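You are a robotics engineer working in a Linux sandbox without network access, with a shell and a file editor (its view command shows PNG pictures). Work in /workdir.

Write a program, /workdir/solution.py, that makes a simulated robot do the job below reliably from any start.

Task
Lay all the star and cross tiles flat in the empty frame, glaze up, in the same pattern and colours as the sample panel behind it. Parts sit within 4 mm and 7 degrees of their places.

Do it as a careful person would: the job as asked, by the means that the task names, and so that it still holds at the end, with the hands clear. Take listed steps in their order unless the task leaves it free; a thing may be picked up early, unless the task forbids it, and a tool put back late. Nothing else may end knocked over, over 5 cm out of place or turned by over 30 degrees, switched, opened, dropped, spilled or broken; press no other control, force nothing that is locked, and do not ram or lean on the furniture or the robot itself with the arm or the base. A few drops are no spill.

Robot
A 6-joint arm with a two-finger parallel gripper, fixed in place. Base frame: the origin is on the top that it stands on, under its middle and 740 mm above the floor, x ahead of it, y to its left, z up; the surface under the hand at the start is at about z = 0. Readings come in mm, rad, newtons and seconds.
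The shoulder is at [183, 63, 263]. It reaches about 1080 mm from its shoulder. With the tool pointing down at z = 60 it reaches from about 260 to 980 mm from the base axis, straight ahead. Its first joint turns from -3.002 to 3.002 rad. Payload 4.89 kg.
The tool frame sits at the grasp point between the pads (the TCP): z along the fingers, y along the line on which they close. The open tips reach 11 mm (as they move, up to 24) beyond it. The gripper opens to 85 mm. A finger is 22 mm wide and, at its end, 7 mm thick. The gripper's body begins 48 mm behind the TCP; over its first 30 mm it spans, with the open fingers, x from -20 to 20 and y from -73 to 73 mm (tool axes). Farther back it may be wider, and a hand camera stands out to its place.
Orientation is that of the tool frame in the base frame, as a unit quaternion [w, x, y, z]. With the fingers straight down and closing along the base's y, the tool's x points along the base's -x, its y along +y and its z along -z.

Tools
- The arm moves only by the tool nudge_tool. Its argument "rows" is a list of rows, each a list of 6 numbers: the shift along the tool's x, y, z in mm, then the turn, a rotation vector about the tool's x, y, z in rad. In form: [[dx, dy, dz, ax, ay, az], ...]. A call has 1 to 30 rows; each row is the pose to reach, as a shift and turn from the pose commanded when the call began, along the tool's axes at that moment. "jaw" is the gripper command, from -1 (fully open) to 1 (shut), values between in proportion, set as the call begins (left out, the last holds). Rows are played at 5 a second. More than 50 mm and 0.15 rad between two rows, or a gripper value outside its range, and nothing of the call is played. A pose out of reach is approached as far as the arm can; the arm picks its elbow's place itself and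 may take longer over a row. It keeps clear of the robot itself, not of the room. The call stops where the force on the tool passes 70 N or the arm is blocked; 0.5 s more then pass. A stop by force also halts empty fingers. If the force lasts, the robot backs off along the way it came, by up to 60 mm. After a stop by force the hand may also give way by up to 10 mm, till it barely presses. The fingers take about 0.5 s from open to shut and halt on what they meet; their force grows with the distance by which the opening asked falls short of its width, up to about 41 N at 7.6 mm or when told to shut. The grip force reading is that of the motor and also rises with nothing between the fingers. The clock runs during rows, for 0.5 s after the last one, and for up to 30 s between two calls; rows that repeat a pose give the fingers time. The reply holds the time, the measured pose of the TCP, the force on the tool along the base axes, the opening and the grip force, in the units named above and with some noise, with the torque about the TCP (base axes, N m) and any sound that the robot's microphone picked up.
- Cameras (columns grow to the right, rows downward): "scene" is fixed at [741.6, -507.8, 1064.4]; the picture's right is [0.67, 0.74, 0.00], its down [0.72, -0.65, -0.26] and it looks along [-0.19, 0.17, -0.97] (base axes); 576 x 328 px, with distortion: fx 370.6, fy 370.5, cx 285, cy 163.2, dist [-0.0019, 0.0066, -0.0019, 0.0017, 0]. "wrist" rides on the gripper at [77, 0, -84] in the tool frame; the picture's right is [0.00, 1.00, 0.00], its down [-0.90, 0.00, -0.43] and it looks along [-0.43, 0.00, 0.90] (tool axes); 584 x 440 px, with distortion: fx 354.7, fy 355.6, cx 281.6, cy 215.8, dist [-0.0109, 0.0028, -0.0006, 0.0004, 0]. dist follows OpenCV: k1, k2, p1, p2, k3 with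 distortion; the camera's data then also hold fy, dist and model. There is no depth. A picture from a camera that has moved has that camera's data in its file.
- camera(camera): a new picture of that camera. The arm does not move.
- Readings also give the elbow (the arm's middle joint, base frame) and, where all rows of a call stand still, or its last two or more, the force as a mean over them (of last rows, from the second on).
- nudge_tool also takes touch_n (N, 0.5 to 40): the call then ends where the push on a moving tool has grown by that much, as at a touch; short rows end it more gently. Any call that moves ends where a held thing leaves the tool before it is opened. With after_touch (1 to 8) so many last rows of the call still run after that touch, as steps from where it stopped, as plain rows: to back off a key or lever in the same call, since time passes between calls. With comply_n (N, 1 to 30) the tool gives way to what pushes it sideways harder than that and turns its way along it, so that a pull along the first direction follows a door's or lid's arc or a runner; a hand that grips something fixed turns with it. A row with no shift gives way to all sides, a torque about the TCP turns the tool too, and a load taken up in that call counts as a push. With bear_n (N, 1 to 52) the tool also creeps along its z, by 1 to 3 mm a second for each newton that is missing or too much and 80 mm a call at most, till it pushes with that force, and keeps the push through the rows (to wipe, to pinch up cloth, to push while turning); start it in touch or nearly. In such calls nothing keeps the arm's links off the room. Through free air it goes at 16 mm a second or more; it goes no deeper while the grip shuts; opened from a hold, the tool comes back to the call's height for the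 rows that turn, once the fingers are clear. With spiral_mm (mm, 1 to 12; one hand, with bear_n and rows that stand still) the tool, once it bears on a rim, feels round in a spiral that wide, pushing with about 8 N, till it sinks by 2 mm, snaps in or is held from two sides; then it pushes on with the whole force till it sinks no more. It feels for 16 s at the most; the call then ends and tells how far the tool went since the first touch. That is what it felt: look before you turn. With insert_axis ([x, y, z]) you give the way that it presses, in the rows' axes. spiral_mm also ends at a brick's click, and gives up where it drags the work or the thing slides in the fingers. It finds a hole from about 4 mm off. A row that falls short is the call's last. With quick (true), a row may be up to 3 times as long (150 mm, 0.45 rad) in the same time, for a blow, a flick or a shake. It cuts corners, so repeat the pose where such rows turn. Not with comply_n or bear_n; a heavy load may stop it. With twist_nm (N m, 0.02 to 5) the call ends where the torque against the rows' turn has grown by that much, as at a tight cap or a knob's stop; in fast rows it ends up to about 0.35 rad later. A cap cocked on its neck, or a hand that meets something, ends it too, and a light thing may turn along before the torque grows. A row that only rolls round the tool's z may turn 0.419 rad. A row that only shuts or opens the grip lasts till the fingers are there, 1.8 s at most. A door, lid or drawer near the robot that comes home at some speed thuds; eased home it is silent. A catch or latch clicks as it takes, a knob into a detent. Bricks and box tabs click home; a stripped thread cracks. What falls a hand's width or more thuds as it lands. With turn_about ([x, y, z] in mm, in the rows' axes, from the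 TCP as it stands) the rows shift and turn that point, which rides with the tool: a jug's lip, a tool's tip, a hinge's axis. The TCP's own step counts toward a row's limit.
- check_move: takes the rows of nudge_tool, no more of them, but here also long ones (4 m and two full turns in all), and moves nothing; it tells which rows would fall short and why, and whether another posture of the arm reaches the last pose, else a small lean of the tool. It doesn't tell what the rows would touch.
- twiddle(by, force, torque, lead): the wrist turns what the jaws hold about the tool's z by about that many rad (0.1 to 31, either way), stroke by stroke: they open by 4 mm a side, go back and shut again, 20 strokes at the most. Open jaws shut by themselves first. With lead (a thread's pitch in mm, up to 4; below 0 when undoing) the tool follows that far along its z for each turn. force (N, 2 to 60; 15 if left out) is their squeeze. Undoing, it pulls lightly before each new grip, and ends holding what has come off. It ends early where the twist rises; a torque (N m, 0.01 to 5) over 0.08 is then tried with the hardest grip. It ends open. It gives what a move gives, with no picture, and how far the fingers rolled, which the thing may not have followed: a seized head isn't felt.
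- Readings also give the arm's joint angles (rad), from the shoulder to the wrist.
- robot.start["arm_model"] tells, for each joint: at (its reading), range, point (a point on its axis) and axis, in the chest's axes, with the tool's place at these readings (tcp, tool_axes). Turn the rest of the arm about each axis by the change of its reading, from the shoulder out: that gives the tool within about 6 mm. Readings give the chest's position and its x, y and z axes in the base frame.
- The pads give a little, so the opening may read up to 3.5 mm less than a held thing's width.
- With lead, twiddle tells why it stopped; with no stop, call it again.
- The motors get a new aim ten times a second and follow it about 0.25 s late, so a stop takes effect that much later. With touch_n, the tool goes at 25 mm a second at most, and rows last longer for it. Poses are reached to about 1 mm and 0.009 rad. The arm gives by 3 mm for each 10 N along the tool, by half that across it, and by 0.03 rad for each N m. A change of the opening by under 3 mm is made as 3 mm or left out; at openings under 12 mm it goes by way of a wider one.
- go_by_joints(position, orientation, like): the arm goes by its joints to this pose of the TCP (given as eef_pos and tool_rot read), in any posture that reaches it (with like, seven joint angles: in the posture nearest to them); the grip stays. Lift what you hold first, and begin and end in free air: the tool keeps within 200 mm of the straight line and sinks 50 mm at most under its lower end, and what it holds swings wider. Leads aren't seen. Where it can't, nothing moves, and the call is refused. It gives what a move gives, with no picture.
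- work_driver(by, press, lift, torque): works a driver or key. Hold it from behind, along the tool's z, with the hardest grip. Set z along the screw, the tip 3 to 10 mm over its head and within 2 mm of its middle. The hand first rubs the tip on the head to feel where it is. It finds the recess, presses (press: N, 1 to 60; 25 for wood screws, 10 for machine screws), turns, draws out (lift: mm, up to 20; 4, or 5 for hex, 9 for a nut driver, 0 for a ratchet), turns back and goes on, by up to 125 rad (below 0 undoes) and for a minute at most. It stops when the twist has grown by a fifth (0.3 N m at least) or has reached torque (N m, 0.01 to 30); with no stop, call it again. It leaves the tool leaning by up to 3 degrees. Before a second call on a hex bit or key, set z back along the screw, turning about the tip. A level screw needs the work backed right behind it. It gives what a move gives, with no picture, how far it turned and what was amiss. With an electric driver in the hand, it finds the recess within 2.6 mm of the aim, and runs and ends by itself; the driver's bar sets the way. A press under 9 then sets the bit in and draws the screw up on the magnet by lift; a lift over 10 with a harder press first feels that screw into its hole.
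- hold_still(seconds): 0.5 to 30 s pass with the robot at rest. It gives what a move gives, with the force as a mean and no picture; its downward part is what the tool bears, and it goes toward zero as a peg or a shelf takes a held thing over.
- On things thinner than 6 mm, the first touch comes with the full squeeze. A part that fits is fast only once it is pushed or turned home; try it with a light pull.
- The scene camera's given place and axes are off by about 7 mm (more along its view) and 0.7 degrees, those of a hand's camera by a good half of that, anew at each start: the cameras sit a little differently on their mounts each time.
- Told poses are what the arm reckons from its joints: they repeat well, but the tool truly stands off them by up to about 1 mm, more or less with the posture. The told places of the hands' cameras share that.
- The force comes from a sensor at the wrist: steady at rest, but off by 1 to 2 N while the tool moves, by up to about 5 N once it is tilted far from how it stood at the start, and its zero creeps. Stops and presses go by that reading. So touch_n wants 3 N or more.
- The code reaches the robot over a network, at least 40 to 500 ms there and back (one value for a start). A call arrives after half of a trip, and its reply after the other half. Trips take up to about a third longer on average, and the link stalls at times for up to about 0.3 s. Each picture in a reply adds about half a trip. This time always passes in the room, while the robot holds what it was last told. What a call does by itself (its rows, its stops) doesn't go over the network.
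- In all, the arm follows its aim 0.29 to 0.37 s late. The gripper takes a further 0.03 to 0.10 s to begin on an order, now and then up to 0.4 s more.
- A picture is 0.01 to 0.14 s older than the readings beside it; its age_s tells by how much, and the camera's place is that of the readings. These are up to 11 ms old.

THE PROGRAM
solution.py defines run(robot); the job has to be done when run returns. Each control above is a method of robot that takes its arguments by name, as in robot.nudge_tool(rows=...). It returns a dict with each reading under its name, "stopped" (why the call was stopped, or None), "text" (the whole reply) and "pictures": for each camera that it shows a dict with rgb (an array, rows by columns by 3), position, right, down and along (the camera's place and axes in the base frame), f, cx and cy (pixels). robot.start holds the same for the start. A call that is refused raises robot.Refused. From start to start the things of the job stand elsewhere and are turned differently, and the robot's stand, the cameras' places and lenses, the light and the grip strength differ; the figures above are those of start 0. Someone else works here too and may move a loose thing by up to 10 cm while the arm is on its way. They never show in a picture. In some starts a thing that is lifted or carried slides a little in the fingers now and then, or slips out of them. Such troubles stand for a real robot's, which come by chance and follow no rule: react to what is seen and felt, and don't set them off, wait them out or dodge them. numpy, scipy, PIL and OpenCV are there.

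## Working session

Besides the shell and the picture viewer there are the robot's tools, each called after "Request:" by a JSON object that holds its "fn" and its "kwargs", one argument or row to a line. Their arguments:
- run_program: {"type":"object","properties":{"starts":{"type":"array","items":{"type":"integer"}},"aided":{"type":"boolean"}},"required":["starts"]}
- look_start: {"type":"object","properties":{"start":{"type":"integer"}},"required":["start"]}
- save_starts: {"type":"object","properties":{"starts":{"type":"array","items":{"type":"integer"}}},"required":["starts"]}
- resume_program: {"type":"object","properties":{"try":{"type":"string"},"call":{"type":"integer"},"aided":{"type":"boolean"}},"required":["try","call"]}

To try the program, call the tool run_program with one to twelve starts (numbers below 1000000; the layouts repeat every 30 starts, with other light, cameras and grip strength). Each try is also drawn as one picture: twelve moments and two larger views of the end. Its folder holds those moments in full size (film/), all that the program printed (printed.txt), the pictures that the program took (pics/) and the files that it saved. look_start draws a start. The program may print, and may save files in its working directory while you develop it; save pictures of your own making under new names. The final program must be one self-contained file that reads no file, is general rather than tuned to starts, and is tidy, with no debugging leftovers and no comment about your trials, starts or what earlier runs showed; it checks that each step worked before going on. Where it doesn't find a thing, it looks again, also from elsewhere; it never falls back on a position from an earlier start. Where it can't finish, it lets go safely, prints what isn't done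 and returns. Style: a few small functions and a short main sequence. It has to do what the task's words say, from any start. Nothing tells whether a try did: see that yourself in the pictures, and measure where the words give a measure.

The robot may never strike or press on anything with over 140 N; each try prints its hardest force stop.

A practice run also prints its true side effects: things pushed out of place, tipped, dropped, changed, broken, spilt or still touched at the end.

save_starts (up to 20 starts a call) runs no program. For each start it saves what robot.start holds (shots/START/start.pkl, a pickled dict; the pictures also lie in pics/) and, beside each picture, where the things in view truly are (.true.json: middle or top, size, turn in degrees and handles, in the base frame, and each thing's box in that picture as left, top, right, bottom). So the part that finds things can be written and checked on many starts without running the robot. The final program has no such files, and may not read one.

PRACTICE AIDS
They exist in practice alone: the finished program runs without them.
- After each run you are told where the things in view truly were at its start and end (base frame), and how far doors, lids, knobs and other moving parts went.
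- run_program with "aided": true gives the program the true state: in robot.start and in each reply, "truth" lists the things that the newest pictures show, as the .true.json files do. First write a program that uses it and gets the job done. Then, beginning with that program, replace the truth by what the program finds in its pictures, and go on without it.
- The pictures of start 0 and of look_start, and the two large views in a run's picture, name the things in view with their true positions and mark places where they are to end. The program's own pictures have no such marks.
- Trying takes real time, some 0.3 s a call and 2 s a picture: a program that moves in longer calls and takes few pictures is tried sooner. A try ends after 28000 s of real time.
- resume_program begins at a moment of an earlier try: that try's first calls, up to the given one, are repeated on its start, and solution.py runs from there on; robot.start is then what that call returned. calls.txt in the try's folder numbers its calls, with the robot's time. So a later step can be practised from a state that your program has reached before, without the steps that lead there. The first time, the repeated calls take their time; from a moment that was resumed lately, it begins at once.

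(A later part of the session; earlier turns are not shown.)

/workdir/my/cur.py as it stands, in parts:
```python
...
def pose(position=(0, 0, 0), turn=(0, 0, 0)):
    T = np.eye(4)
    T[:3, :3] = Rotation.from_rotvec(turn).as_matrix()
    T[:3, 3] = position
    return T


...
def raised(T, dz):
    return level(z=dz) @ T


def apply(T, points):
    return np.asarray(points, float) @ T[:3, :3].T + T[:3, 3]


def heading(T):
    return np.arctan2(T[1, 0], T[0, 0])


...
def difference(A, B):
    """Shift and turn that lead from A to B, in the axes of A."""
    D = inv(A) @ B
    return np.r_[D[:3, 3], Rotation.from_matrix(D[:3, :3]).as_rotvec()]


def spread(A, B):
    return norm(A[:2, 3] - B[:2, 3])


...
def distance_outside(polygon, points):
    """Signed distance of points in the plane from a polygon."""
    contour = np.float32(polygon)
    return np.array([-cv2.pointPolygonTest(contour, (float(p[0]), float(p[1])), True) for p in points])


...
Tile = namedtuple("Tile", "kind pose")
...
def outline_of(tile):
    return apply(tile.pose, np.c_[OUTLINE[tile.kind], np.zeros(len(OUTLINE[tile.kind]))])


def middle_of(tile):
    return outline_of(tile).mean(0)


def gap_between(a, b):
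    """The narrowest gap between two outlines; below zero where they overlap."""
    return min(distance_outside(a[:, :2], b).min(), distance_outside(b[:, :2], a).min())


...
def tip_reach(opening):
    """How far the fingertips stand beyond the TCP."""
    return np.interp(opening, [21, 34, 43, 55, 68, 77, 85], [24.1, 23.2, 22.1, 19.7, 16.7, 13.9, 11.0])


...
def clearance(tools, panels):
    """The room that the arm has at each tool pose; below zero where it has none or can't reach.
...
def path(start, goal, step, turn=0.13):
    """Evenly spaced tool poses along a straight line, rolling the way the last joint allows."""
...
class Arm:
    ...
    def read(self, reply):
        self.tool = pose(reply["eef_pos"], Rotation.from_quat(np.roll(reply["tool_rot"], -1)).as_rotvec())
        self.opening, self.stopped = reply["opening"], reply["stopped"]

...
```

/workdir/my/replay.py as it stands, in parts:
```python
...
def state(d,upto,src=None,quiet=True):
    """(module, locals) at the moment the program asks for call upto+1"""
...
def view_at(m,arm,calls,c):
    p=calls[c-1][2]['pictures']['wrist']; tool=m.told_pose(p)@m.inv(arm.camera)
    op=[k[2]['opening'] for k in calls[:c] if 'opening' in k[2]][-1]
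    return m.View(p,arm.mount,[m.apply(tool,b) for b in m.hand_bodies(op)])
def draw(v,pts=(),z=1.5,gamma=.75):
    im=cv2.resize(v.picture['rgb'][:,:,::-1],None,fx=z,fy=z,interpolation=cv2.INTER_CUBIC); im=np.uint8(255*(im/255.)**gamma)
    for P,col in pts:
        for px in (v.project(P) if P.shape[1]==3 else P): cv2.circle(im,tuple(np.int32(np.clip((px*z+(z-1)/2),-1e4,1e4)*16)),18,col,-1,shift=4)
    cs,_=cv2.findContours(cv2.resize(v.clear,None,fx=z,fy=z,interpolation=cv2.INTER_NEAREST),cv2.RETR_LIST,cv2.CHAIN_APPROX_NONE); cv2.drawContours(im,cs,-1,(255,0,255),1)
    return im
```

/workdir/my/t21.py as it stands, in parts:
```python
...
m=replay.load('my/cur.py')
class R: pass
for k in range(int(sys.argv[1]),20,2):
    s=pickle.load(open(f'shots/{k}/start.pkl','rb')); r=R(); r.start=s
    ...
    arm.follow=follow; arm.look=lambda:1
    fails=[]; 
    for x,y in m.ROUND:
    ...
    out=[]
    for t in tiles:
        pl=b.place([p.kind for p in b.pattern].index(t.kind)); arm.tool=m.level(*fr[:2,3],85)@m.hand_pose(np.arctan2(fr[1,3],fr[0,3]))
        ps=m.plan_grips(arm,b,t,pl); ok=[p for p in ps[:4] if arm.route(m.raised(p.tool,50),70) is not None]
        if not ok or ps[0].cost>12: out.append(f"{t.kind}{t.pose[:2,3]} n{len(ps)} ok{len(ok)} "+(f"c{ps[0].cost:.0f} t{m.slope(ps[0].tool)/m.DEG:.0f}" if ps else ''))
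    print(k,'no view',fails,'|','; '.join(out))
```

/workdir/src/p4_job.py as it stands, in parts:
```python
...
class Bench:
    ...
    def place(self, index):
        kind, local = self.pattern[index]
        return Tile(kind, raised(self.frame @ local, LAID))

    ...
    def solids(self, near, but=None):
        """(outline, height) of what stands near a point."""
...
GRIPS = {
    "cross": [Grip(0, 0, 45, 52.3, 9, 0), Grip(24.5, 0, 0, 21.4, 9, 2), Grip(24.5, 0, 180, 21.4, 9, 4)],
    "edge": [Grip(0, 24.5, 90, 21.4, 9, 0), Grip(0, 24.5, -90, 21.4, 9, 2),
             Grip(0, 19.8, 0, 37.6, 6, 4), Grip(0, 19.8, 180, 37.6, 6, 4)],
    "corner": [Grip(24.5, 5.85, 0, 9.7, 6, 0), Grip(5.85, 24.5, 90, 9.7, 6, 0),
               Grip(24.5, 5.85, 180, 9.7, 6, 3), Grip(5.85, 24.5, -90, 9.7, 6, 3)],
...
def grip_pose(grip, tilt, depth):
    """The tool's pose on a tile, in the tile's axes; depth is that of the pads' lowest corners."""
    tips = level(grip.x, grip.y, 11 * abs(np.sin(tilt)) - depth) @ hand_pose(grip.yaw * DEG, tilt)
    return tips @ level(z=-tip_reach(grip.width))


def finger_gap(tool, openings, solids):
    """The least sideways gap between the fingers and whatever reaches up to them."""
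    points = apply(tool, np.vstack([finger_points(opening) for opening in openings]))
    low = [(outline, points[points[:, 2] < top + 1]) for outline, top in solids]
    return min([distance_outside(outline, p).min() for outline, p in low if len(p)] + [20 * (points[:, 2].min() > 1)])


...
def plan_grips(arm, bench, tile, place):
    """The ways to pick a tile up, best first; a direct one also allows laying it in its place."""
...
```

```bash
cd /workdir && python3 - <<'E'
s=open('my/t21.py').read()
s=s.replace("range(int(sys.argv[1]),20,2)","(4,6,12,13,17,19)")
s=s[:s.index("    fails=[]")]+'''    for t in tiles:
        if t.kind!='corner': continue
        pl=b.place(0); ps=m.plan_grips(arm,b,t,pl)
        if ps and ps[0].cost<15: continue
        print(k,t.kind,t.pose[:2,3],'in frame axes',m.apply(m.inv(fr),t.pose[:3,3]),round((m.heading(t.pose)-m.heading(fr))/m.DEG)%360)
        others=b.solids(m.middle_of(t),t)
        for g in m.GRIPS['corner']:
            row=[]
            for tilt,depth in [(0,g.depth),(0,m.SHALLOW)]+[(x,m.DEEP) for x in m.TILTS]:
                T=t.pose@m.grip_pose(g,tilt,depth)
                row.append(f"{tilt/m.DEG:.0f}:{min(m.clearance([T,m.raised(T,50)],arm.panels)):.0f}/{m.finger_gap(T,(g.width,g.width+7),others):.0f}")
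            print('   ',g.yaw,' '.join(row))
'''
open('my/t22.py','w').write(s)
E
python3 my/t22.py; grep -h "sample\|pick corner" runs/007_start4/printed.txt runs/007_start0/printed.txt runs/007_start2/printed.txt
```

```text
4 corner [400. -78.] in frame axes [-126.  196.   14.] 343
    0 0:-1/20 0:1/20 10:-4/20 20:-2/20 30:-2/20 38:-2/20 45:-2/20 -10:-5/20 -18:-5/20 -26:-22/20
    90 0:1/20 0:3/20 10:-6/20 20:-6/20 30:-23/20 38:-56/20 45:-55/20 -10:2/20 -18:6/20 -26:9/20
    180 0:-1/20 0:1/20 10:-5/20 20:-5/20 30:-37/20 38:-58/20 45:-75/20 -10:-4/20 -18:-5/20 -26:-14/20
    -90 0:-14/20 0:-13/20 10:2/20 20:7/20 30:11/20 38:14/20 45:17/20 -10:-40/20 -18:-34/20 -26:-37/20
4 corner [562. -45.] in frame axes [ 37. 223.  14.] 323
    0 0:-2/20 0:1/20 10:-6/20 20:-6/20 30:-6/20 38:-6/20 45:-6/20 -10:-6/20 -18:-18/20 -26:-31/20
    90 0:-15/20 0:-16/20 10:-22/20 20:-32/20 30:-37/20 38:-51/20 45:-57/20 -10:-9/20 -18:-6/20 -26:-6/20
    180 0:-3/20 0:-3/20 10:-6/20 20:-13/20 30:-30/20 38:-38/20 45:-44/20 -10:-10/20 -18:-16/20 -26:-23/20
    -90 0:-22/20 0:-21/20 10:-9/20 20:-6/20 30:-6/20 38:-8/20 45:-10/20 -10:-37/20 -18:-37/20 -26:-39/20
6 corner [ -5. 589.] in frame axes [-101.  201.   14.] 350
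    0 0:-2/17 0:1/17 10:-6/15 20:-6/14 30:-6/13 38:-8/13 45:-10/13 -10:-6/17 -18:-6/18 -26:-6/18
    90 0:-0/20 0:2/20 10:-6/20 20:-9/20 30:-32/20 38:-58/20 45:-58/20 -10:0/20 -18:4/20 -26:8/20
    180 0:-2/17 0:1/17 10:-6/17 20:-6/18 30:-6/19 38:-9/20 45:-13/20 -10:-6/15 -18:-6/14 -26:-6/14
    -90 0:-22/20 0:-21/20 10:0/20 20:5/20 30:10/20 38:13/20 45:15/20 -10:-34/20 -18:-40/20 -26:-42/20
6 corner [ 65. 669.] in frame axes [  5. 197.  14.] 18
    0 0:-2/20 0:-1/20 10:-6/20 20:-10/20 30:-16/20 38:-21/20 45:-25/20 -10:-6/20 -18:-6/20 -26:-6/20
    90 0:-1/20 0:1/20 10:-6/20 20:-8/20 30:-28/20 38:-55/20 45:-54/20 -10:-3/20 -18:1/20 -26:4/20
    180 0:-30/20 0:-30/20 10:-28/20 20:-26/20 30:-27/20 38:-29/20 45:-31/20 -10:-34/20 -18:-38/20 -26:-42/20
    -90 0:-18/20 0:-17/20 10:-3/20 20:2/20 30:6/20 38:9/20 45:11/20 -10:-39/20 -18:-37/20 -26:-36/20
6 corner [107. 748.] in frame axes [ 93. 214.  14.] 348
    0 0:-7/20 0:-7/20 10:-6/20 20:-6/20 30:-6/20 38:-8/20 45:-27/20 -10:-10/20 -18:-12/20 -26:-15/20
    90 0:-2/20 0:1/20 10:-6/20 20:-20/20 30:-43/20 38:-55/20 45:-56/20 -10:-6/20 -18:-5/20 -26:-3/20
    180 0:-7/20 0:-7/20 10:-10/20 20:-13/20 30:-17/20 38:-21/20 45:-25/20 -10:-6/20 -18:-6/20 -26:-6/20
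    -90 0:-33/20 0:-32/20 10:-10/20 20:-5/20 30:-2/20 38:-0/20 45:2/20 -10:-35/20 -18:-39/20 -26:-40/20
12 corner [119. 434.] in frame axes [-69. 244.  14.] 208
    0 0:-14/20 0:-15/20 10:-9/20 20:-8/20 30:-6/20 38:-8/20 45:-10/20 -10:-20/20 -18:-25/20 -26:-30/20
    90 0:-11/10 0:-9/10 10:-5/8 20:-1/7 30:2/6 38:4/6 45:6/6 -10:-35/10 -18:-30/11 -26:-40/11
    180 0:-14/20 0:-15/20 10:-20/20 20:-26/20 30:-33/20 38:-39/20 45:-35/20 -10:-9/20 -18:-8/20 -26:-6/20
    -90 0:-2/10 0:1/10 10:-6/10 20:-11/11 30:-28/12 38:-47/18 45:-55/18 -10:-5/8 -18:-2/7 -26:0/7
13 corner [-11. 627.] in frame axes [-92. 193.  14.] 349
    0 0:-1/20 0:1/20 10:-4/20 20:-4/20 30:-4/20 38:-4/20 45:-5/20 -10:-5/20 -18:-5/20 -26:-6/20
    90 0:4/20 0:6/20 10:-3/20 20:-5/20 30:-30/20 38:-56/20 45:-54/20 -10:7/20 -18:11/20 -26:15/20
    180 0:-1/20 0:1/20 10:-5/20 20:-5/20 30:-6/20 38:-8/20 45:-10/20 -10:-4/20 -18:-4/20 -26:-4/20
    -90 0:-15/20 0:-13/20 10:7/20 20:12/20 30:17/20 38:20/20 45:23/20 -10:-41/20 -18:-35/20 -26:-36/20
17 corner [525. -36.] in frame axes [-11. 225.  14.] 153
    0 0:-50/20 0:-50/20 10:-47/20 20:-44/20 30:-42/20 38:-42/20 45:-42/20 -10:-53/20 -18:-56/20 -26:-58/20
    90 0:0/20 0:2/20 10:5/20 20:10/20 30:14/20 38:17/20 45:20/20 -10:-24/18 -18:-41/18 -26:-33/17
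    180 0:-16/20 0:-19/20 10:-13/20 20:-11/20 30:-9/20 38:-8/20 45:-10/20 -10:-24/20 -18:-29/20 -26:-34/20
    -90 0:4/20 0:5/20 10:-3/18 20:-5/18 30:-11/17 38:-41/17 45:-54/17 -10:5/20 -18:9/20 -26:13/20
19 corner [ 449. -460.] in frame axes [-32. 199.  14.] 4
    0 0:-2/20 0:0/20 10:-6/20 20:-6/20 30:-6/20 38:-9/20 45:-12/20 -10:-6/20 -18:-6/20 -26:-6/20
    90 0:2/20 0:4/20 10:-5/20 20:-9/20 30:-34/20 38:-56/20 45:-57/20 -10:4/20 -18:8/20 -26:12/20
    180 0:-2/20 0:0/20 10:-6/20 20:-6/20 30:-6/20 38:-8/20 45:-10/20 -10:-6/20 -18:-6/20 -26:-6/20
    -90 0:-23/20 0:-22/20 10:0/20 20:9/20 30:14/20 38:17/20 45:20/20 -10:-33/20 -18:-38/20 -26:-44/20
[11 21s] sample [ 10.9 348.  132.3  62.1  -1.3  -2.1] ['white', 'yellow', 'blue', 'blue', 'yellow', 'white']
[26 48s] pick corner@[ 631.8 -150.4   14. ] y7.6 s0.0 FAILED
[28 50s] pick corner@[ 631.6 -150.6   14. ] y7.5 s0.0 FAILED
[36 65s] pick corner@[502.3 -59.5  14. ] y-134.6 s0.0 cost 0.0 w 9.7 got 9.6 tilt 0 direct True
[67 118s] pick corner@[561.6 -44.4  14. ] y-35.0 s0.0 cost 3.9 w 9.7 got 9.6 tilt 0 direct True
[98 163s] pick corner@[400.1 -77.3  14. ] y-15.0 s0.0 cost 0.0 w 9.7 got 9.6 tilt 0 direct True
[115 190s] pick corner@[700.5 -98.7  14. ] y-11.9 s0.0 cost 0.0 w 9.7 got 9.6 tilt 0 direct True
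All tiles lie in the frame as in the sample.
[11 27s] sample [ -9.8 311.7 132.5  62.3  -0.2  -0.2] ['white', 'yellow', 'blue', 'blue', 'yellow', 'white']
[27 68s] pick corner@[ 556.8 -104.1   14. ] y14.0 s0.0 cost 0.0 w 9.7 got 9.6 tilt 0 direct True
[44 99s] pick corner@[ 483.5 -114.2   14. ] y12.4 s0.0 cost 0.0 w 9.7 got 9.6 tilt 0 direct True
[58 126s] pick corner@[612.9 -97.7  14. ] y-6.5 s0.0 cost 0.0 w 9.7 got 9.6 tilt 0 direct True
[104 217s] pick corner@[392.3 -59.7  14. ] y-16.2 s0.0 cost 2.5 w 9.7 got 9.6 tilt 0 direct True
All tiles lie in the frame as in the sample.
[11 20s] sample [-29.3 299.7 132.1  62.    2.3   3.8] ['white', 'yellow', 'blue', 'blue', 'yellow', 'white']
[27 48s] pick corner@[ 405.1 -566.1   14. ] y-77.6 s0.0 cost 0.0 w 9.7 got 9.5 tilt 0 direct True
[41 67s] pick corner@[ 407.1 -635.4   14. ] y-87.8 s0.0 cost 0.0 w 9.7 got 9.5 tilt 0 direct True
[56 88s] pick corner@[ 407.4 -418.2   14. ] y-64.1 s0.0 cost 0.3 w 9.7 got 9.5 tilt 0 direct True
[70 109s] pick corner@[ 455.1 -479.2   14. ] y-103.1 s0.0 cost 13.0 w 9.7 got 9.5 tilt 0 direct True
[202 324s] pick corner@[ 199.  -646.8   35.4] y-4.9 s2.3 FAILED
[208 337s] pick corner@[ 197.9 -646.9   34.9] y-5.4 s2.6 FAILED
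[214 350s] pick corner@[ 198.1 -646.9   35.3] y-5.4 s2.5 FAILED
All tiles lie in the frame as in the sample.
```

```bash
cd /workdir && head -14 runs/007_start4/printed.txt | cut -c1-250
```

```text
[9 18s] calib [-1.3  0.   5.5 -0.8  2.5 -5.5] [ 533.2 -269.     0. ] 2.42 0.99 4
[11 21s] sample [ 10.9 348.  132.3  62.1  -1.3  -2.1] ['white', 'yellow', 'blue', 'blue', 'yellow', 'white']
[19 36s] survey 18 {}
[26 48s] pick corner@[ 631.8 -150.4   14. ] y7.6 s0.0 FAILED
[26 48s]   -> 0 OPEN 
[28 50s] CLOSE corner@[ 631.6 -150.6   14. ] y7.5 s0.0 -> None
[28 50s] pick corner@[ 631.6 -150.6   14. ] y7.5 s0.0 FAILED
[30 52s] LOOK_FOR [ 644.3 -134.    14. ] {'corner': 1} -> {} ['edge@[761.6 -40.7  14. ] y14.5 s0.0', 'edge@[ 752.8 -146.7   14. ] y-10.8 s0.0', 'edge@[ 746.  -238.8   14. ] y8.0 s0.0', 'corner@[562. -45.  14.] y-34.8 s0.0', 'corner@[700.4 -98.9  14. 
[30 52s]   -> 0 OPEN 
[36 65s] pick corner@[502.3 -59.5  14. ] y-134.6 s0.0 cost 0.0 w 9.7 got 9.6 tilt 0 direct True
[38 70s]   held [-1.4  0.1 -0.  -0.   0.  -0.6] 9.6
[44 79s]   -> 1 ok 1:0.6/0.9
[51 95s] pick edge@[ 746.  -238.8   14. ] y8.0 s0.0 cost 0.0 w 21.4 got 21.1 tilt 0 direct True
[53 98s]   held [-0.5  0.  -0.  -0.  -0.  -0.2] 21.1
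```

Request:
{"fn": "run_program", "kwargs": {
  "starts": [9,6,12,17]
}}

```text
start 9: the program ran to its end; ended at 606 s after 379 calls; force stops 0; side effects: none; picture: runs/010_start9/film.png
truly, at the start (base frame, mm): tile frame middle [184.0, 566.0, 13.0], turned 45.0 degrees; corner tile middle [9.0, 603.0, 7.0], turned 41.0 degrees; corner tile middle [28.0, 677.0, 7.0], turned 24.0 degrees; corner tile middle [107.0, 682.0, 7.0], turned 37.0 degrees; corner tile middle [113.0, 762.0, 7.0], turned 55.0 degrees; edge tile middle [344.0, 715.0, 7.0], turned 25.0 degrees; edge tile middle [279.0, 795.0, 7.0], turned 57.0 degrees; edge tile middle [184.0, 817.0, 7.0], turned 41.0 degrees; edge tile middle [431.0, 823.0, 7.0], turned 75.0 degrees; edge tile middle [351.0, 874.0, 7.0], turned 37.0 degrees; edge tile middle [208.0, 974.0, 7.0], turned 27.0 degrees; white star tile middle [-73.0, 354.0, 7.0], turned 49.0 degrees; yellow star tile middle [103.0, 356.0, 7.0], turned 38.0 degrees; blue star tile middle [-80.0, 526.0, 7.0], turned 55.0 degrees; blue star tile middle [1.0, 270.0, 7.0], turned 30.0 degrees; yellow star tile middle [-193.0, 573.0, 7.0], turned 105.0 degrees
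truly, at the end (base frame, mm): tile frame middle [184.0, 566.0, 13.0], turned 45.0 degrees; corner tile middle [298.0, 595.0, 23.0], turned 135.0 degrees; corner tile middle [212.0, 680.0, 23.0], turned -135.0 degrees; corner tile middle [156.0, 453.0, 23.0], turned 44.0 degrees; corner tile middle [71.0, 538.0, 23.0], turned -45.0 degrees; edge tile middle [114.0, 495.0, 23.0], turned -45.0 degrees; edge tile middle [113.0, 580.0, 23.0], turned -135.0 degrees; edge tile middle [199.0, 496.0, 23.0], turned 46.0 degrees; edge tile middle [170.0, 637.0, 23.0], turned -135.0 degrees; edge tile middle [255.0, 553.0, 23.0], turned 45.0 degrees; edge tile middle [210.0, 968.0, 7.0], turned 27.0 degrees; white star tile middle [157.0, 481.0, 23.0], turned -1.0 degrees; yellow star tile middle [156.0, 596.0, 23.0], turned 45.0 degrees; blue star tile middle [268.0, 596.0, 23.0], turned 45.0 degrees; blue star tile middle [99.0, 539.0, 23.0], turned 45.0 degrees; yellow star tile middle [214.0, 538.0, 23.0], turned 45.0 degrees
ot 67.9 tilt 0 direct True
[260 424s] STOP stopped in row 8: the held thing left the tool; the commanded pose is now the measured one [156.5, 594.6, 65.9] [-0.5, 0.9, 0.5] 0.0
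[261 425s]   LAY FAILED 16 0.0
[263 427s] LOOK_FOR [156.6 594.6  65.8] {'yellow': 1} -> {} ['yellow@[146.5 568.   44.8] y-2.9 s0.4']
[263 427s]   -> 16 OPEN 4:2.1/0.4 17:2.4/0.5
[267 432s] CLOSE yellow@[146.5 568.   44.8] y-2.9 s0.4 -> yellow@[146.2 568.1  44.3] y-2.9 s0.2
[272 442s] pick yellow@[146.5 568.   44.8] y-2.9 s0.4 cost 0.0 w 68.2 got 68.6 tilt 0 direct True
[274 444s]   held [-0.3 -0.5  0.  -0.   0.  -0.6] 68.6
[280 452s]   -> 16 ok 4:2.1/0.4 16:1.9/0.3
[287 463s] pick blue@[-79.3 527.   14. ] y9.9 s0.0 cost 0.0 w 68.2 got 68.2 tilt 0 direct True
[289 466s]   held [-0.3 -0.4  0.   0.   0.  -0.2] 68.2
[297 476s]   -> 14 ok 4:2.1/0.4 14:2.5/0.1 17:2.3/0.5
[303 487s] pick white@[-72.  355.3  14. ] y4.4 s0.0 cost 0.0 w 68.2 got 68.2 tilt 0 direct True
[305 490s]   held [-0.6 -0.6  0.  -0.   0.   0.4] 68.2
[315 502s]   -> 12 ok 12:1.7/0.8 14:2.5/0.1 17:2.3/0.5
[322 513s] pick blue@[  0.7 270.9  14. ] y29.7 s0.0 cost 16.0 w 68.2 got 69.0 tilt 10 direct False
[325 521s]   set aside blue@[-14.4 340.5  14.8] y45.1 s0.2
[325 521s]   -> 15 OPEN 14:2.5/0.1 17:2.3/0.5
[332 530s] pick blue@[-14.4 340.5  14.8] y45.1 s0.2 cost 0.0 w 68.2 got 68.2 tilt 0 direct True
[334 533s]   held [ 0.2 -0.   0.   0.   0.  -0.1] 68.2
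[342 544s]   -> 15 ok 14:2.5/0.1 15:1.6/0.1 16:2.1/0.5 17:2.3/0.5
[349 556s] pick yellow@[-191.6  574.2   14. ] y14.9 s0.0 cost 0.0 w 68.2 got 68.2 tilt 0 direct True
[351 560s]   held [-0.6 -0.1  0.   0.   0.   0.4] 68.2
[359 570s]   -> 13 ok 13:1.1/0.1 14:2.5/0.1 17:2.3/0.5
[366 586s] STOP stopped in row 11: the force on the tool changed by as much as was asked; the commanded pose now lies on the r [214.4, 962.4, 31.3] [0.2, 0.1, 1.4] 28.5
[368 590s] pick edge@[219.3 953.6  14. ] y27.0 s0.0 FAILED
[368 590s]   -> 6 OPEN 14:2.5/0.1 17:2.3/0.5
[373 597s] STOP stopped in row 12: the force on the tool changed by as much as was asked; the commanded pose now lies on the r [213.9, 963.5, 31.5] [-0.1, -1.0, 0.7] 33.5
[375 600s] pick edge@[219.1 953.3  14. ] y26.9 s0.0 FAILED
[375 600s]   -> 6 OPEN 14:2.5/0.1 17:2.3/0.5
[379 606s] inspect 17 0:2.4/2.5! 1:1.1/0.3 2:0.3/0.4 3:1.1/0.1 4:1.5/0.7 5:0.7/0.0 7:0.2/0.3 8:0.8/0.6 9:0.9/0.0 10:0.7/0.1 11:0.9/0.4 12:2.5/1.2! 13:1.2/0.2 14:1.8/0.1 15:1.4/0.0 16:1.6/0.4 17:1.7/0.4
Not done: tiles not in place: edge
[379 606s] real 424 cpu 20

start 6: the program ran to its end; ended at 509 s after 316 calls; force stops 0; side effects: none; picture: runs/010_start6/film.png
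truly, at the start (base frame, mm): tile frame middle [215.0, 541.0, 13.0], turned 51.0 degrees; corner tile middle [-3.0, 616.0, 7.0], turned 41.0 degrees; corner tile middle [69.0, 611.0, 7.0], turned 40.0 degrees; corner tile middle [54.0, 694.0, 7.0], turned 69.0 degrees; corner tile middle [110.0, 775.0, 7.0], turned 39.0 degrees; edge tile middle [339.0, 708.0, 7.0], turned 24.0 degrees; edge tile middle [258.0, 794.0, 7.0], turned 37.0 degrees; edge tile middle [189.0, 838.0, 7.0], turned 31.0 degrees; edge tile middle [413.0, 782.0, 7.0], turned -124.0 degrees; edge tile middle [377.0, 860.0, 7.0], turned 68.0 degrees; edge tile middle [191.0, 955.0, 7.0], turned 28.0 degrees; white star tile middle [-84.0, 352.0, 7.0], turned 49.0 degrees; yellow star tile middle [82.0, 367.0, 7.0], turned -118.0 degrees; blue star tile middle [-104.0, 561.0, 7.0], turned 34.0 degrees; blue star tile middle [127.0, 259.0, 7.0], turned 55.0 degrees; yellow star tile middle [-154.0, 451.0, 7.0], turned 61.0 degrees
truly, at the end (base frame, mm): tile frame middle [215.0, 541.0, 13.0], turned 51.0 degrees; corner tile middle [233.0, 657.0, 23.0], turned -129.0 degrees; corner tile middle [326.0, 580.0, 23.0], turned 143.0 degrees; corner tile middle [198.0, 424.0, 23.0], turned 50.0 degrees; corner tile middle [105.0, 502.0, 23.0], turned -40.0 degrees; edge tile middle [152.0, 463.0, 23.0], turned -39.0 degrees; edge tile middle [237.0, 472.0, 23.0], turned 51.0 degrees; edge tile middle [288.0, 533.0, 23.0], turned 51.0 degrees; edge tile middle [144.0, 549.0, 23.0], turned -129.0 degrees; edge tile middle [195.0, 610.0, 23.0], turned -130.0 degrees; edge tile middle [280.0, 619.0, 23.0], turned 141.0 degrees; white star tile middle [196.0, 454.0, 23.0], turned 6.0 degrees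; yellow star tile middle [186.0, 568.0, 23.0], turned -129.0 degrees; blue star tile middle [135.0, 505.0, 23.0], turned 6.0 degrees; blue star tile middle [298.0, 579.0, 23.0], turned 51.0 degrees; yellow star tile middle [246.0, 516.0, 23.0], turned 6.0 degrees
 0.0 w 52.3 got 51.6 tilt 0 direct True
[160 257s]   held [ 0.5 -0.1  0.  -0.  -0.  -0.5] 51.6
[167 268s]   -> 11 ok 11:1.2/0.2
[173 277s] pick edge@[395.7 852.4  14. ] y68.2 s0.0 cost 20.0 w 37.6 got 37.7 tilt 10 direct False
[176 285s]   set aside edge@[395.3 754.3  14.8] y80.5 s0.1
[176 285s]   -> 7 OPEN 
[182 296s] pick edge@[395.3 754.3  14.8] y80.5 s0.1 cost 0.0 w 21.4 got 21.6 tilt 0 direct True
[185 303s]   held [-0.4  0.2  0.   0.  -0.  -0.2] 21.6
[191 313s]   -> 7 ok 7:0.7/0.3
[197 325s] pick edge@[201.8 938.1  14. ] y28.2 s0.0 cost 17.7 w 21.4 got 21.6 tilt 26 direct False
[200 333s]   set aside edge@[231.8 791.3  15. ] y20.1 s0.3
[200 333s]   -> 6 OPEN 
[208 348s] pick edge@[231.8 791.3  15. ] y20.1 s0.3 cost 2.0 w 21.4 got 21.6 tilt 0 direct True
[210 352s]   held [-0.4  0.3  0.  -0.  -0.   0.3] 21.6
[217 362s]   -> 6 ok 6:0.8/0.3
[223 372s] pick yellow@[ 84.  367.1  14. ] y16.6 s0.0 cost 0.0 w 68.2 got 68.4 tilt 0 direct True
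[225 374s]   held [-0.2 -0.   0.   0.  -0.  -0.3] 68.4
[231 382s]   -> 16 ok 16:2.3/0.2
[237 392s] pick white@[ -3.  436.1  14. ] y5.4 s0.0 cost 0.0 w 68.2 got 68.4 tilt 0 direct True
[239 394s]   held [ 0.4  0.7  0.   0.  -0.  -0.1] 68.4
[246 404s]   -> 17 ok 16:2.3/0.2 17:1.4/0.2
[252 414s] pick blue@[128.4 258.7  14. ] y10.2 s0.0 cost 16.1 w 68.2 got 70.1 tilt 10 direct False
[255 422s]   set aside blue@[121.2 347.8  15.7] y20.2 s0.3
[255 422s]   -> 14 OPEN 16:2.3/0.2
[261 431s] pick blue@[121.2 347.8  15.7] y20.2 s0.3 cost 0.0 w 68.2 got 67.9 tilt 0 direct True
[263 433s]   held [ 0.7  0.8  0.   0.  -0.  -0.4] 67.9
[269 442s]   -> 14 ok 14:1.2/0.2 16:2.3/0.2
[275 452s] pick blue@[-103.6  563.    14. ] y33.8 s0.0 cost 0.0 w 68.2 got 68.4 tilt 0 direct True
[277 454s]   held [ 0.3  0.2  0.   0.  -0.  -0.5] 67.9
[283 462s]   -> 15 ok 15:1.0/0.3 16:2.3/0.3
[289 471s] pick white@[-83.9 352.3  14. ] y3.2 s0.0 cost 0.0 w 68.2 got 67.9 tilt 0 direct True
[291 474s]   held [ 0.4  0.6  0.   0.   0.  -0.2] 67.9
[297 483s]   -> 12 ok 12:0.5/0.1 16:2.1/0.2
[304 493s] pick yellow@[-153.7  452.    14. ] y15.7 s0.0 cost 0.0 w 68.2 got 67.9 tilt 0 direct True
[306 497s]   held [-0.2  0.2  0.   0.   0.  -0.2] 67.9
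[312 505s]   -> 13 ok 13:0.4/0.2 16:2.1/0.2
[316 509s] inspect 18 0:0.6/0.6 1:0.2/1.7 2:1.4/0.1 3:0.5/0.6 4:0.6/0.2 5:1.0/0.3 6:0.5/0.5 7:0.8/0.0 8:0.7/0.6 9:0.7/0.0 10:0.6/0.0 11:0.7/0.0 12:0.3/0.1 13:0.8/0.2 14:0.8/0.3 15:0.9/0.2 16:2.1/0.1 17:1.1/0.1
All tiles lie in the frame as in the sample.
[316 509s] real 363 cpu 19

start 12: the program ran to its end; ended at 517 s after 333 calls; force stops 0; side effects: none; picture: runs/010_start12/film.png
truly, at the start (base frame, mm): tile frame middle [356.0, 524.0, 13.0], turned 95.0 degrees; corner tile middle [146.0, 428.0, 7.0], turned -57.0 degrees; corner tile middle [167.0, 489.0, 7.0], turned 96.0 degrees; corner tile middle [174.0, 567.0, 7.0], turned -146.0 degrees; corner tile middle [209.0, 671.0, 7.0], turned 77.0 degrees; edge tile middle [291.0, 747.0, 7.0], turned -57.0 degrees; edge tile middle [207.0, 764.0, 7.0], turned 87.0 degrees; edge tile middle [145.0, 713.0, 7.0], turned 99.0 degrees; edge tile middle [362.0, 858.0, 7.0], turned 84.0 degrees; edge tile middle [243.0, 888.0, 7.0], turned 113.0 degrees; edge tile middle [10.0, 754.0, 7.0], turned 79.0 degrees; white star tile middle [294.0, 188.0, 7.0], turned 99.0 degrees; yellow star tile middle [435.0, 308.0, 7.0], turned 99.0 degrees; blue star tile middle [164.0, 320.0, 7.0], turned 113.0 degrees; blue star tile middle [415.0, 165.0, 7.0], turned 63.0 degrees; yellow star tile middle [145.0, 169.0, 7.0], turned 118.0 degrees
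truly, at the end (base frame, mm): tile frame middle [356.0, 524.0, 13.0], turned 95.0 degrees; corner tile middle [287.0, 619.0, 23.0], turned -84.0 degrees; corner tile middle [408.0, 629.0, 23.0], turned -175.0 degrees; corner tile middle [306.0, 418.0, 23.0], turned 6.0 degrees; corner tile middle [426.0, 429.0, 23.0], turned 95.0 degrees; edge tile middle [365.0, 424.0, 23.0], turned 5.0 degrees; edge tile middle [300.0, 478.0, 23.0], turned -85.0 degrees; edge tile middle [420.0, 489.0, 23.0], turned 95.0 degrees; edge tile middle [294.0, 558.0, 23.0], turned -85.0 degrees; edge tile middle [412.0, 569.0, 23.0], turned 95.0 degrees; edge tile middle [347.0, 623.0, 23.0], turned -175.0 degrees; white star tile middle [404.0, 447.0, 23.0], turned 140.0 degrees; yellow star tile middle [316.0, 519.0, 23.0], turned 139.0 degrees; blue star tile middle [390.0, 606.0, 23.0], turned 141.0 degrees; blue star tile middle [325.0, 440.0, 23.0], turned 95.0 degrees; yellow star tile middle [397.0, 529.0, 23.0], turned 140.0 degrees
t 0 direct True
[173 276s]   held [ 0.2 -0.4 -0.  -0.   0.  -0.3] 21.3
[180 286s]   -> 7 ok 7:0.4/0.5
[186 295s] pick cross@[448.9 857.6  14. ] y-0.8 s0.0 cost 16.9 w 52.3 got 54.3 tilt 18 direct False
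[189 303s]   set aside cross@[420.8 739.   15.2] y4.6 s0.1
[189 303s]   -> 11 OPEN 
[195 311s] pick cross@[420.8 739.   15.2] y4.6 s0.1 cost 0.0 w 52.3 got 51.5 tilt 0 direct True
[197 313s]   held [ 0.6  0.8  0.   0.  -0.  -0.7] 51.5
[204 323s]   -> 11 ok 11:0.7/0.1
[210 334s] pick edge@[262.1 896.1  14. ] y112.9 s0.0 cost 3.2 w 21.4 got 21.6 tilt 0 direct True
[212 337s]   held [-1.2 -0.7  0.   0.  -0.  -0.9] 21.6
[219 347s]   -> 5 ok 5:1.0/0.4
[225 357s] pick edge@[ 29.9 751.4  14. ] y79.2 s0.0 cost 4.9 w 21.4 got 21.6 tilt 0 direct True
[228 367s]   held [-0.6 -0.3  0.   0.  -0.  -0.2] 21.6
[234 376s]   -> 6 ok 6:0.2/0.2
[240 386s] pick white@[300.9 314.7  14. ] y8.5 s0.0 cost 0.0 w 68.2 got 68.3 tilt 0 direct True
[242 388s]   held [ 0.3 -0.3  0.  -0.   0.  -0.2] 68.3
[248 396s]   -> 17 ok 17:1.1/0.6
[254 405s] pick yellow@[436. 308.  14.] y8.4 s0.0 cost 0.0 w 68.2 got 68.9 tilt 0 direct True
[256 408s]   held [-0.   0.4  0.  -0.   0.  -0. ] 68.9
[263 417s]   -> 16 ok 16:1.2/0.8
[265 419s] CLOSE blue@[167.3 319.3  14. ] y22.8 s0.0 -> blue@[163.9 319.8  14. ] y23.2 s0.0
[269 425s] pick blue@[167.3 319.3  14. ] y22.8 s0.0 cost 0.0 w 68.2 got 68.0 tilt 0 direct True
[271 428s]   held [ 0.2 -0.   0.  -0.  -0.  -0.1] 68.0
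[277 436s]   -> 14 ok 14:0.7/0.5
[283 446s] pick white@[295.1 186.8  14. ] y9.0 s0.0 cost 0.4 w 68.2 got 68.9 tilt 0 direct True
[285 448s]   held [-0.2  0.7  0.  -0.  -0.   0.1] 68.9
[292 458s]   -> 12 ok 12:1.1/0.0
[298 466s] pick blue@[415.5 165.7  14. ] y17.7 s0.0 cost 0.0 w 68.2 got 68.3 tilt 0 direct True
[300 469s]   held [-0.   0.   0.  -0.  -0.  -0.4] 68.3
[306 476s]   -> 15 ok 15:0.7/0.2
[312 486s] pick yellow@[146.6 169.2  14. ] y27.8 s0.0 cost 18.1 w 68.2 got 71.1 tilt 30 direct False
[315 494s]   set aside yellow@[246.8 302.4  15.3] y35.1 s0.3
[315 494s]   -> 13 OPEN 
[321 502s] pick yellow@[246.8 302.4  15.3] y35.1 s0.3 cost 0.0 w 68.2 got 68.3 tilt 0 direct True
[323 505s]   held [-0.1  0.2  0.   0.  -0.  -0.1] 68.3
[329 513s]   -> 13 ok 13:2.7/0.0
[333 516s] inspect 18 0:1.1/0.9 1:0.2/0.2 2:0.4/0.5 3:1.1/0.2 4:1.1/0.1 5:0.8/0.1 6:0.3/0.2 7:0.8/0.5 8:1.1/1.1 9:0.2/0.2 10:0.9/0.2 11:0.3/0.2 12:0.2/0.1 13:2.0/0.1 14:0.2/0.3 15:0.4/0.2 16:0.6/0.8 17:1.4/0.7
All tiles lie in the frame as in the sample.
[333 516s] real 372 cpu 20

start 17: the program ran to its end; ended at 632 s after 358 calls; force stops 0; side effects: none; picture: runs/010_start17/film.png
truly, at the start (base frame, mm): tile frame middle [536.0, -261.0, 13.0], turned 0.0 degrees; corner tile middle [410.0, -64.0, 7.0], turned 4.0 degrees; corner tile middle [499.0, -44.0, 7.0], turned 153.0 degrees; corner tile middle [568.0, -55.0, 7.0], turned 8.0 degrees; corner tile middle [566.0, -126.0, 7.0], turned 4.0 degrees; edge tile middle [751.0, -217.0, 7.0], turned 28.0 degrees; edge tile middle [731.0, -114.0, 7.0], turned -6.0 degrees; edge tile middle [723.0, -13.0, 7.0], turned 23.0 degrees; edge tile middle [877.0, -187.0, 7.0], turned 10.0 degrees; edge tile middle [891.0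, -119.0, 7.0], turned 1.0 degrees; edge tile middle [905.0, -49.0, 7.0], turned -14.0 degrees; white star tile middle [207.0, -187.0, 7.0], turned -3.0 degrees; yellow star tile middle [323.0, -387.0, 7.0], turned -14.0 degrees; blue star tile middle [314.0, -49.0, 7.0], turned 9.0 degrees; blue star tile middle [177.0, -330.0, 7.0], turned 1.0 degrees; yellow star tile middle [192.0, -64.0, 7.0], turned -1.0 degrees
truly, at the end (base frame, mm): tile frame middle [536.0, -261.0, 13.0], turned 0.0 degrees; corner tile middle [436.0, -199.0, 23.0], turned -90.0 degrees; corner tile middle [637.0, -201.0, 23.0], turned -179.0 degrees; corner tile middle [435.0, -321.0, 23.0], turned 0.0 degrees; corner tile middle [636.0, -322.0, 23.0], turned 89.0 degrees; edge tile middle [436.0, -261.0, 23.0], turned -90.0 degrees; edge tile middle [496.0, -320.0, 23.0], turned 0.0 degrees; edge tile middle [576.0, -321.0, 23.0], turned -1.0 degrees; edge tile middle [496.0, -202.0, 23.0], turned -180.0 degrees; edge tile middle [577.0, -201.0, 23.0], turned -180.0 degrees; edge tile middle [636.0, -260.0, 23.0], turned 90.0 degrees; white star tile middle [455.0, -300.0, 23.0], turned 0.0 degrees; yellow star tile middle [536.0, -222.0, 23.0], turned 45.0 degrees; blue star tile middle [617.0, -300.0, 23.0], turned -1.0 degrees; blue star tile middle [457.0, -221.0, 23.0], turned 45.0 degrees; yellow star tile middle [537.0, -300.0, 23.0], turned 0.0 degrees
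]   -> 6 ok 6:0.5/0.2 8:2.1/0.4
[233 425s] pick white@[ 316.5 -236.4   14. ] y4.7 s0.0 cost 0.0 w 68.2 got 68.0 tilt 0 direct True
[235 428s]   held [ 0.  -0.8  0.   0.   0.   0.2] 68.0
[241 437s]   -> 17 ok 8:2.1/0.4 17:1.0/0.4
[247 448s] pick yellow@[ 322.2 -387.2   14. ] y30.8 s0.0 cost 0.0 w 68.2 got 68.0 tilt 0 direct True
[249 451s]   held [-0.3 -0.7  0.   0.   0.   0. ] 68.0
[257 463s]   -> 16 ok 16:1.2/0.2
[263 473s] pick blue@[313.6 -48.9  14. ] y8.7 s0.0 cost 17.3 w 68.2 got 69.2 tilt 10 direct False
[264 475s] STOP stopped in row 6: the held thing left the tool; the commanded pose is now the measured one [327.2, -212.2, 60.3] [-0.2, 1.2, 0.6] 0.0
[265 476s]   set aside yellow@[ 535.9 -221.9   30. ] y89.8 s0.0
[267 478s] LOOK_FOR [ 327.2 -212.2   60.2] {'blue': 1} -> {} ['white@[ 207.6 -186.8   14. ] y-2.7 s0.0', 'blue@[ 345.1 -121.4   14. ] y31.1 s0.0']
[267 478s]   -> 14 OPEN 
[273 488s] pick blue@[ 345.1 -121.4   14. ] y31.1 s0.0 cost 1.1 w 68.2 got 68.4 tilt 0 direct True
[275 491s]   held [ 0.1 -0.9  0.   0.   0.   0. ] 68.4
[282 502s]   -> 14 ok 14:0.9/0.5
[288 512s] pick white@[ 207.6 -186.8   14. ] y-2.7 s0.0 cost 18.1 w 68.2 got 69.5 tilt 18 direct False
[291 521s]   set aside white@[ 295.3 -251.3   14.6] y0.1 s0.2
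[291 521s]   -> 12 OPEN 
[297 530s] pick white@[ 295.3 -251.3   14.6] y0.1 s0.2 cost 0.0 w 68.2 got 68.4 tilt 0 direct True
[299 532s]   held [-0.1 -0.9  0.   0.   0.   0.2] 68.4
[306 542s]   -> 12 ok 12:0.9/0.1
[313 554s] pick blue@[ 176.6 -330.3   14. ] y1.1 s0.0 cost 16.9 w 68.2 got 70.5 tilt 18 direct False
[316 562s]   set aside blue@[ 206.1 -340.3   14.6] y-0.1 s0.1
[316 562s]   -> 15 OPEN 
[322 571s] pick blue@[ 206.1 -340.3   14.6] y-0.1 s0.1 cost 3.4 w 68.2 got 68.4 tilt 0 direct True
[324 574s]   held [-0.1 -0.7  0.   0.   0.   0.1] 68.4
[330 583s]   -> 15 ok 15:0.8/0.4
[336 596s] pick yellow@[191.7 -63.8  14. ] y-0.7 s0.0 cost 21.4 w 68.2 got 71.2 tilt 38 direct False
[339 605s]   set aside yellow@[ 325.7 -220.8   15.5] y0.3 s0.3
[339 605s]   -> 13 OPEN 
[345 615s] pick yellow@[ 325.7 -220.8   15.5] y0.3 s0.3 cost 0.0 w 68.2 got 68.0 tilt 0 direct True
[347 617s]   held [-0.1  0.6  0.  -0.  -0.  -0. ] 68.0
[354 627s]   -> 13 ok 13:0.7/0.2
[358 632s] inspect 18 0:0.3/0.3 1:1.2/0.8 2:0.8/1.0 3:1.5/0.2 4:1.0/0.2 5:0.6/0.7 6:0.5/0.3 7:0.4/0.3 8:1.5/0.4 9:0.7/0.0 10:0.4/0.1 11:0.4/0.3 12:1.1/0.2 13:0.4/0.2 14:0.7/0.5 15:0.5/0.3 16:1.3/0.2 17:1.1/0.4
All tiles lie in the frame as in the sample.
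[358 632s] real 430 cpu 20
```

```bash
cd /workdir && cat > my/odd.sh <<'E'
#!/bin/bash
for d in "$@"; do echo "== $d"; grep -E "FAILED|STOP|REFOUND|CLOSE|LOOK_FOR|HINTS|TEXT|NONE|survey|Stopped|Not done|Trace|Error|calib|DROP" $d/printed.txt | sed 's/; the commanded pose.*\] \[/ [/; s/stopped in row/row/' | cut -c1-${W:-170}; done
E
chmod +x my/odd.sh; my/odd.sh runs/010_*; cat > my/t23.py <<'E'
import sys,numpy as np
sys.path.insert(0,'my'); import replay
np.set_printoptions(suppress=True,precision=1,linewidth=200)
for d,c in (('runs/010_start9',365),('runs/010_start9',372),('runs/007_start9',326)):
    m,L=replay.state(d,c); arm=L['arm']; calls=L['calls']; arm.read(calls[c][2])
    b=L['bench']; t=min(b.tiles,key=lambda t:m.spread(t.pose,arm.tool))
    P=np.array([[x,s*(arm.opening/2+o),m.tip_reach(arm.opening)-u] for s in(-1,1) for x in(-11,11) for o in(0,7) for u in np.arange(0,20,.25)])
    P=m.apply(arm.tool,P); P=P[P[:,2]<14]
    print(d,c+1,'gap finger to the tile itself',m.distance_outside(m.outline_of(t)[:,:2],P).min().round(2))
E
python3 my/t23.py
```

```text
== runs/010_start12
[8 13s] calib [ 1.6  3.2  7.  -2.5  1.2  7.1] [357.3 523.5   0. ] 94.78 0.94 4
[20 33s] survey 18 {}
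[82 131s] CLOSE corner@[436.1 411.   36.3] y95.6 s3.9 -> None
[82 131s] pick corner@[436.1 411.   36.3] y95.6 s3.9 FAILED
[265 419s] CLOSE blue@[167.3 319.3  14. ] y22.8 s0.0 -> blue@[163.9 319.8  14. ] y23.2 s0.0
== runs/010_start17
[8 16s] calib [ 2.4 -0.8  2.1  0.5  3.  -0.7] [ 535.8 -260.4    0. ] 0.04 0.99 4
[20 40s] survey 18 {}
[27 56s] pick corner@[ 548.4 -146.5   14. ] y4.1 s0.0 FAILED
[29 57s] CLOSE corner@[ 548.2 -146.3   14. ] y4.2 s0.0 -> None
[29 57s] pick corner@[ 548.2 -146.3   14. ] y4.2 s0.0 FAILED
[176 322s] STOP row 10: the force on the tool changed by as much as was asked [-0.5, 1.3, 1.6] 21.3
[188 344s] STOP row 5: the held thing left the tool [-0.4, 1.2, -0.3] 0.0
[189 345s]   LAY FAILED 7 0.0
[191 348s] LOOK_FOR [ 842.6 -127.5   69.1] {'edge': 1} -> {} ['edge@[900.  -68.8  14. ] y-14.0 s0.0', 'edge@[ 871.2 -133.3   14. ] y-14.9 s0.0']
[264 475s] STOP row 6: the held thing left the tool [-0.2, 1.2, 0.6] 0.0
[267 478s] LOOK_FOR [ 327.2 -212.2   60.2] {'blue': 1} -> {} ['white@[ 207.6 -186.8   14. ] y-2.7 s0.0', 'blue@[ 345.1 -121.4   14. ] y31.1 s0.0']
== runs/010_start6
[8 13s] calib [-0.7  0.2  7.7 -3.7  0.9 -2.9] [216.5 542.    0. ] 50.6 0.96 4
[20 32s] survey 18 {}
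== runs/010_start9
[8 13s] calib [ 1.8  0.1 -3.4  1.1  1.8  1.7] [184.8 566.4   0. ] 44.99 0.99 4
[20 35s] survey 18 {}
[155 252s] CLOSE corner@[155.7 426.8  30. ] y44.4 s0.0 -> None
[155 252s] pick corner@[155.7 426.8  30. ] y44.4 s0.0 FAILED
[216 352s] STOP row 11: the force on the tool changed by as much as was asked [-0.2, -0.9, 1.1] 33.5
[218 356s] pick edge@[217.3 957.7  14. ] y26.9 s0.0 FAILED
[223 364s] STOP row 11: the force on the tool changed by as much as was asked [0.4, -0.2, 2.3] 28.5
[225 367s] pick edge@[217.5 956.7  14. ] y27.0 s0.0 FAILED
[230 374s] STOP row 12: the force on the tool changed by as much as was asked [0.1, -0.5, 1.2] 33.5
[232 378s] pick edge@[218.6 954.6  14. ] y27.1 s0.0 FAILED
[251 410s] CLOSE edge@[268.6 540.   30. ] y45.3 s0.0 -> None
[251 410s] pick edge@[268.6 540.   30. ] y45.3 s0.0 FAILED
[260 424s] STOP row 8: the held thing left the tool [-0.5, 0.9, 0.5] 0.0
[261 425s]   LAY FAILED 16 0.0
[263 427s] LOOK_FOR [156.6 594.6  65.8] {'yellow': 1} -> {} ['yellow@[146.5 568.   44.8] y-2.9 s0.4']
[267 432s] CLOSE yellow@[146.5 568.   44.8] y-2.9 s0.4 -> yellow@[146.2 568.1  44.3] y-2.9 s0.2
[366 586s] STOP row 11: the force on the tool changed by as much as was asked [0.2, 0.1, 1.4] 28.5
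[368 590s] pick edge@[219.3 953.6  14. ] y27.0 s0.0 FAILED
[373 597s] STOP row 12: the force on the tool changed by as much as was asked [-0.1, -1.0, 0.7] 33.5
[375 600s] pick edge@[219.1 953.3  14. ] y26.9 s0.0 FAILED
Not done: tiles not in place: edge
runs/010_start9 366 gap finger to the tile itself -0.94
runs/010_start9 373 gap finger to the tile itself -0.92
runs/007_start9 327 gap finger to the tile itself -0.47
```

```bash
cd /workdir && sed -n 3,12p runs/010_start17/printed.txt | cut -c1-150; grep -B3 -A4 "^\[176 " runs/010_start17/printed.txt | cut -c1-150; cat > my/t24.py <<'E'
import sys,numpy as np,cv2
sys.path.insert(0,'my'); import replay
np.set_printoptions(suppress=True,precision=1,linewidth=200)
d='runs/010_start17'
m,L=replay.state(d,175); arm=L['arm']; calls=L['calls']; b=L['bench']
o=calls[175][2]; print(o['eef_pos'],o['ft_force'],'goal',L['goal'][:3,3]); arm.read(o)
T=arm.tool@L['held'].pose; print('held',T[:3,3],m.difference(L['target'],T))
ht=m.Tile(L['held'].kind,T)
print([(round(z),round(m.gap_between(ol,m.outline_of(ht)),1)) for ol,z in b.solids(T[:3,3]) if m.gap_between(ol,m.outline_of(ht))<5])
print('finger gap',m.finger_gap(arm.tool,(arm.opening,),b.solids(T[:3,3])), 'room',m.clearance([arm.tool],arm.panels))
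ims=[]
for c in [i+1 for i in range(20,32) if calls[i][0]=='camera'][:2]: print(c); ims.append(replay.draw(replay.view_at(m,arm,calls,c),[],1))
cv2.imwrite('my/o.png',np.hstack(ims))
E
python3 my/t24.py
```

```text
[20 40s] survey 18 {}
[27 56s] pick corner@[ 548.4 -146.5   14. ] y4.1 s0.0 FAILED
[27 56s]   -> 0 OPEN 
[29 57s] CLOSE corner@[ 548.2 -146.3   14. ] y4.2 s0.0 -> None
[29 57s] pick corner@[ 548.2 -146.3   14. ] y4.2 s0.0 FAILED
[29 57s]   -> 0 OPEN 
[35 67s] pick corner@[ 495.7 -132.    14. ] y2.2 s0.0 cost 0.0 w 9.7 got 9.7 tilt 0 direct True
[38 76s]   held [-0.4 -0.6  0.  -0.   0.  -0.4] 9.7
[44 86s]   -> 1 ok 1:1.5/1.0
[51 103s] pick corner@[551.7 -77.1  14. ] y8.3 s0.0 cost 0.0 w 9.7 got 9.7 tilt 0 direct True
[163 297s]   -> 11 ok 11:0.3/0.4
[169 307s] pick edge@[ 880.  -206.5   14. ] y10.0 s0.0 cost 0.0 w 21.4 got 21.3 tilt 0 direct True
[172 315s]   held [ 0.  -1.7 -0.   0.   0.   0.2] 21.3
[176 322s] STOP stopped in row 10: the force on the tool changed by as much as was asked; the commanded pose now lies on the r [496.1, -206.7, 46.7] [
[180 327s]   -> 8 ok 8:1.9/0.4
[187 342s] pick edge@[ 891.5 -138.9   14. ] y1.4 s0.0 cost 0.0 w 21.4 got 21.7 tilt 0 direct True
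[188 344s] STOP stopped in row 5: the held thing left the tool; the commanded pose is now the measured one [842.5, -127.6, 69.0] [-0.4, 1.2, -0.3] 0.0
[189 345s]   LAY FAILED 7 0.0
[496.1, -206.7, 46.7] [-0.5, 1.3, 1.6] goal [ 495.8 -206.4   46.2]
held [ 496.4 -180.3   31.7] [-0.4  0.2  1.7 -0.   0.  -0. ]
[(16, np.float64(-39.2)), (25, np.float64(1.4)), (30, np.float64(4.2)), (30, np.float64(2.0))]
finger gap 9.694885784988053 room [83.7]
22
29
```

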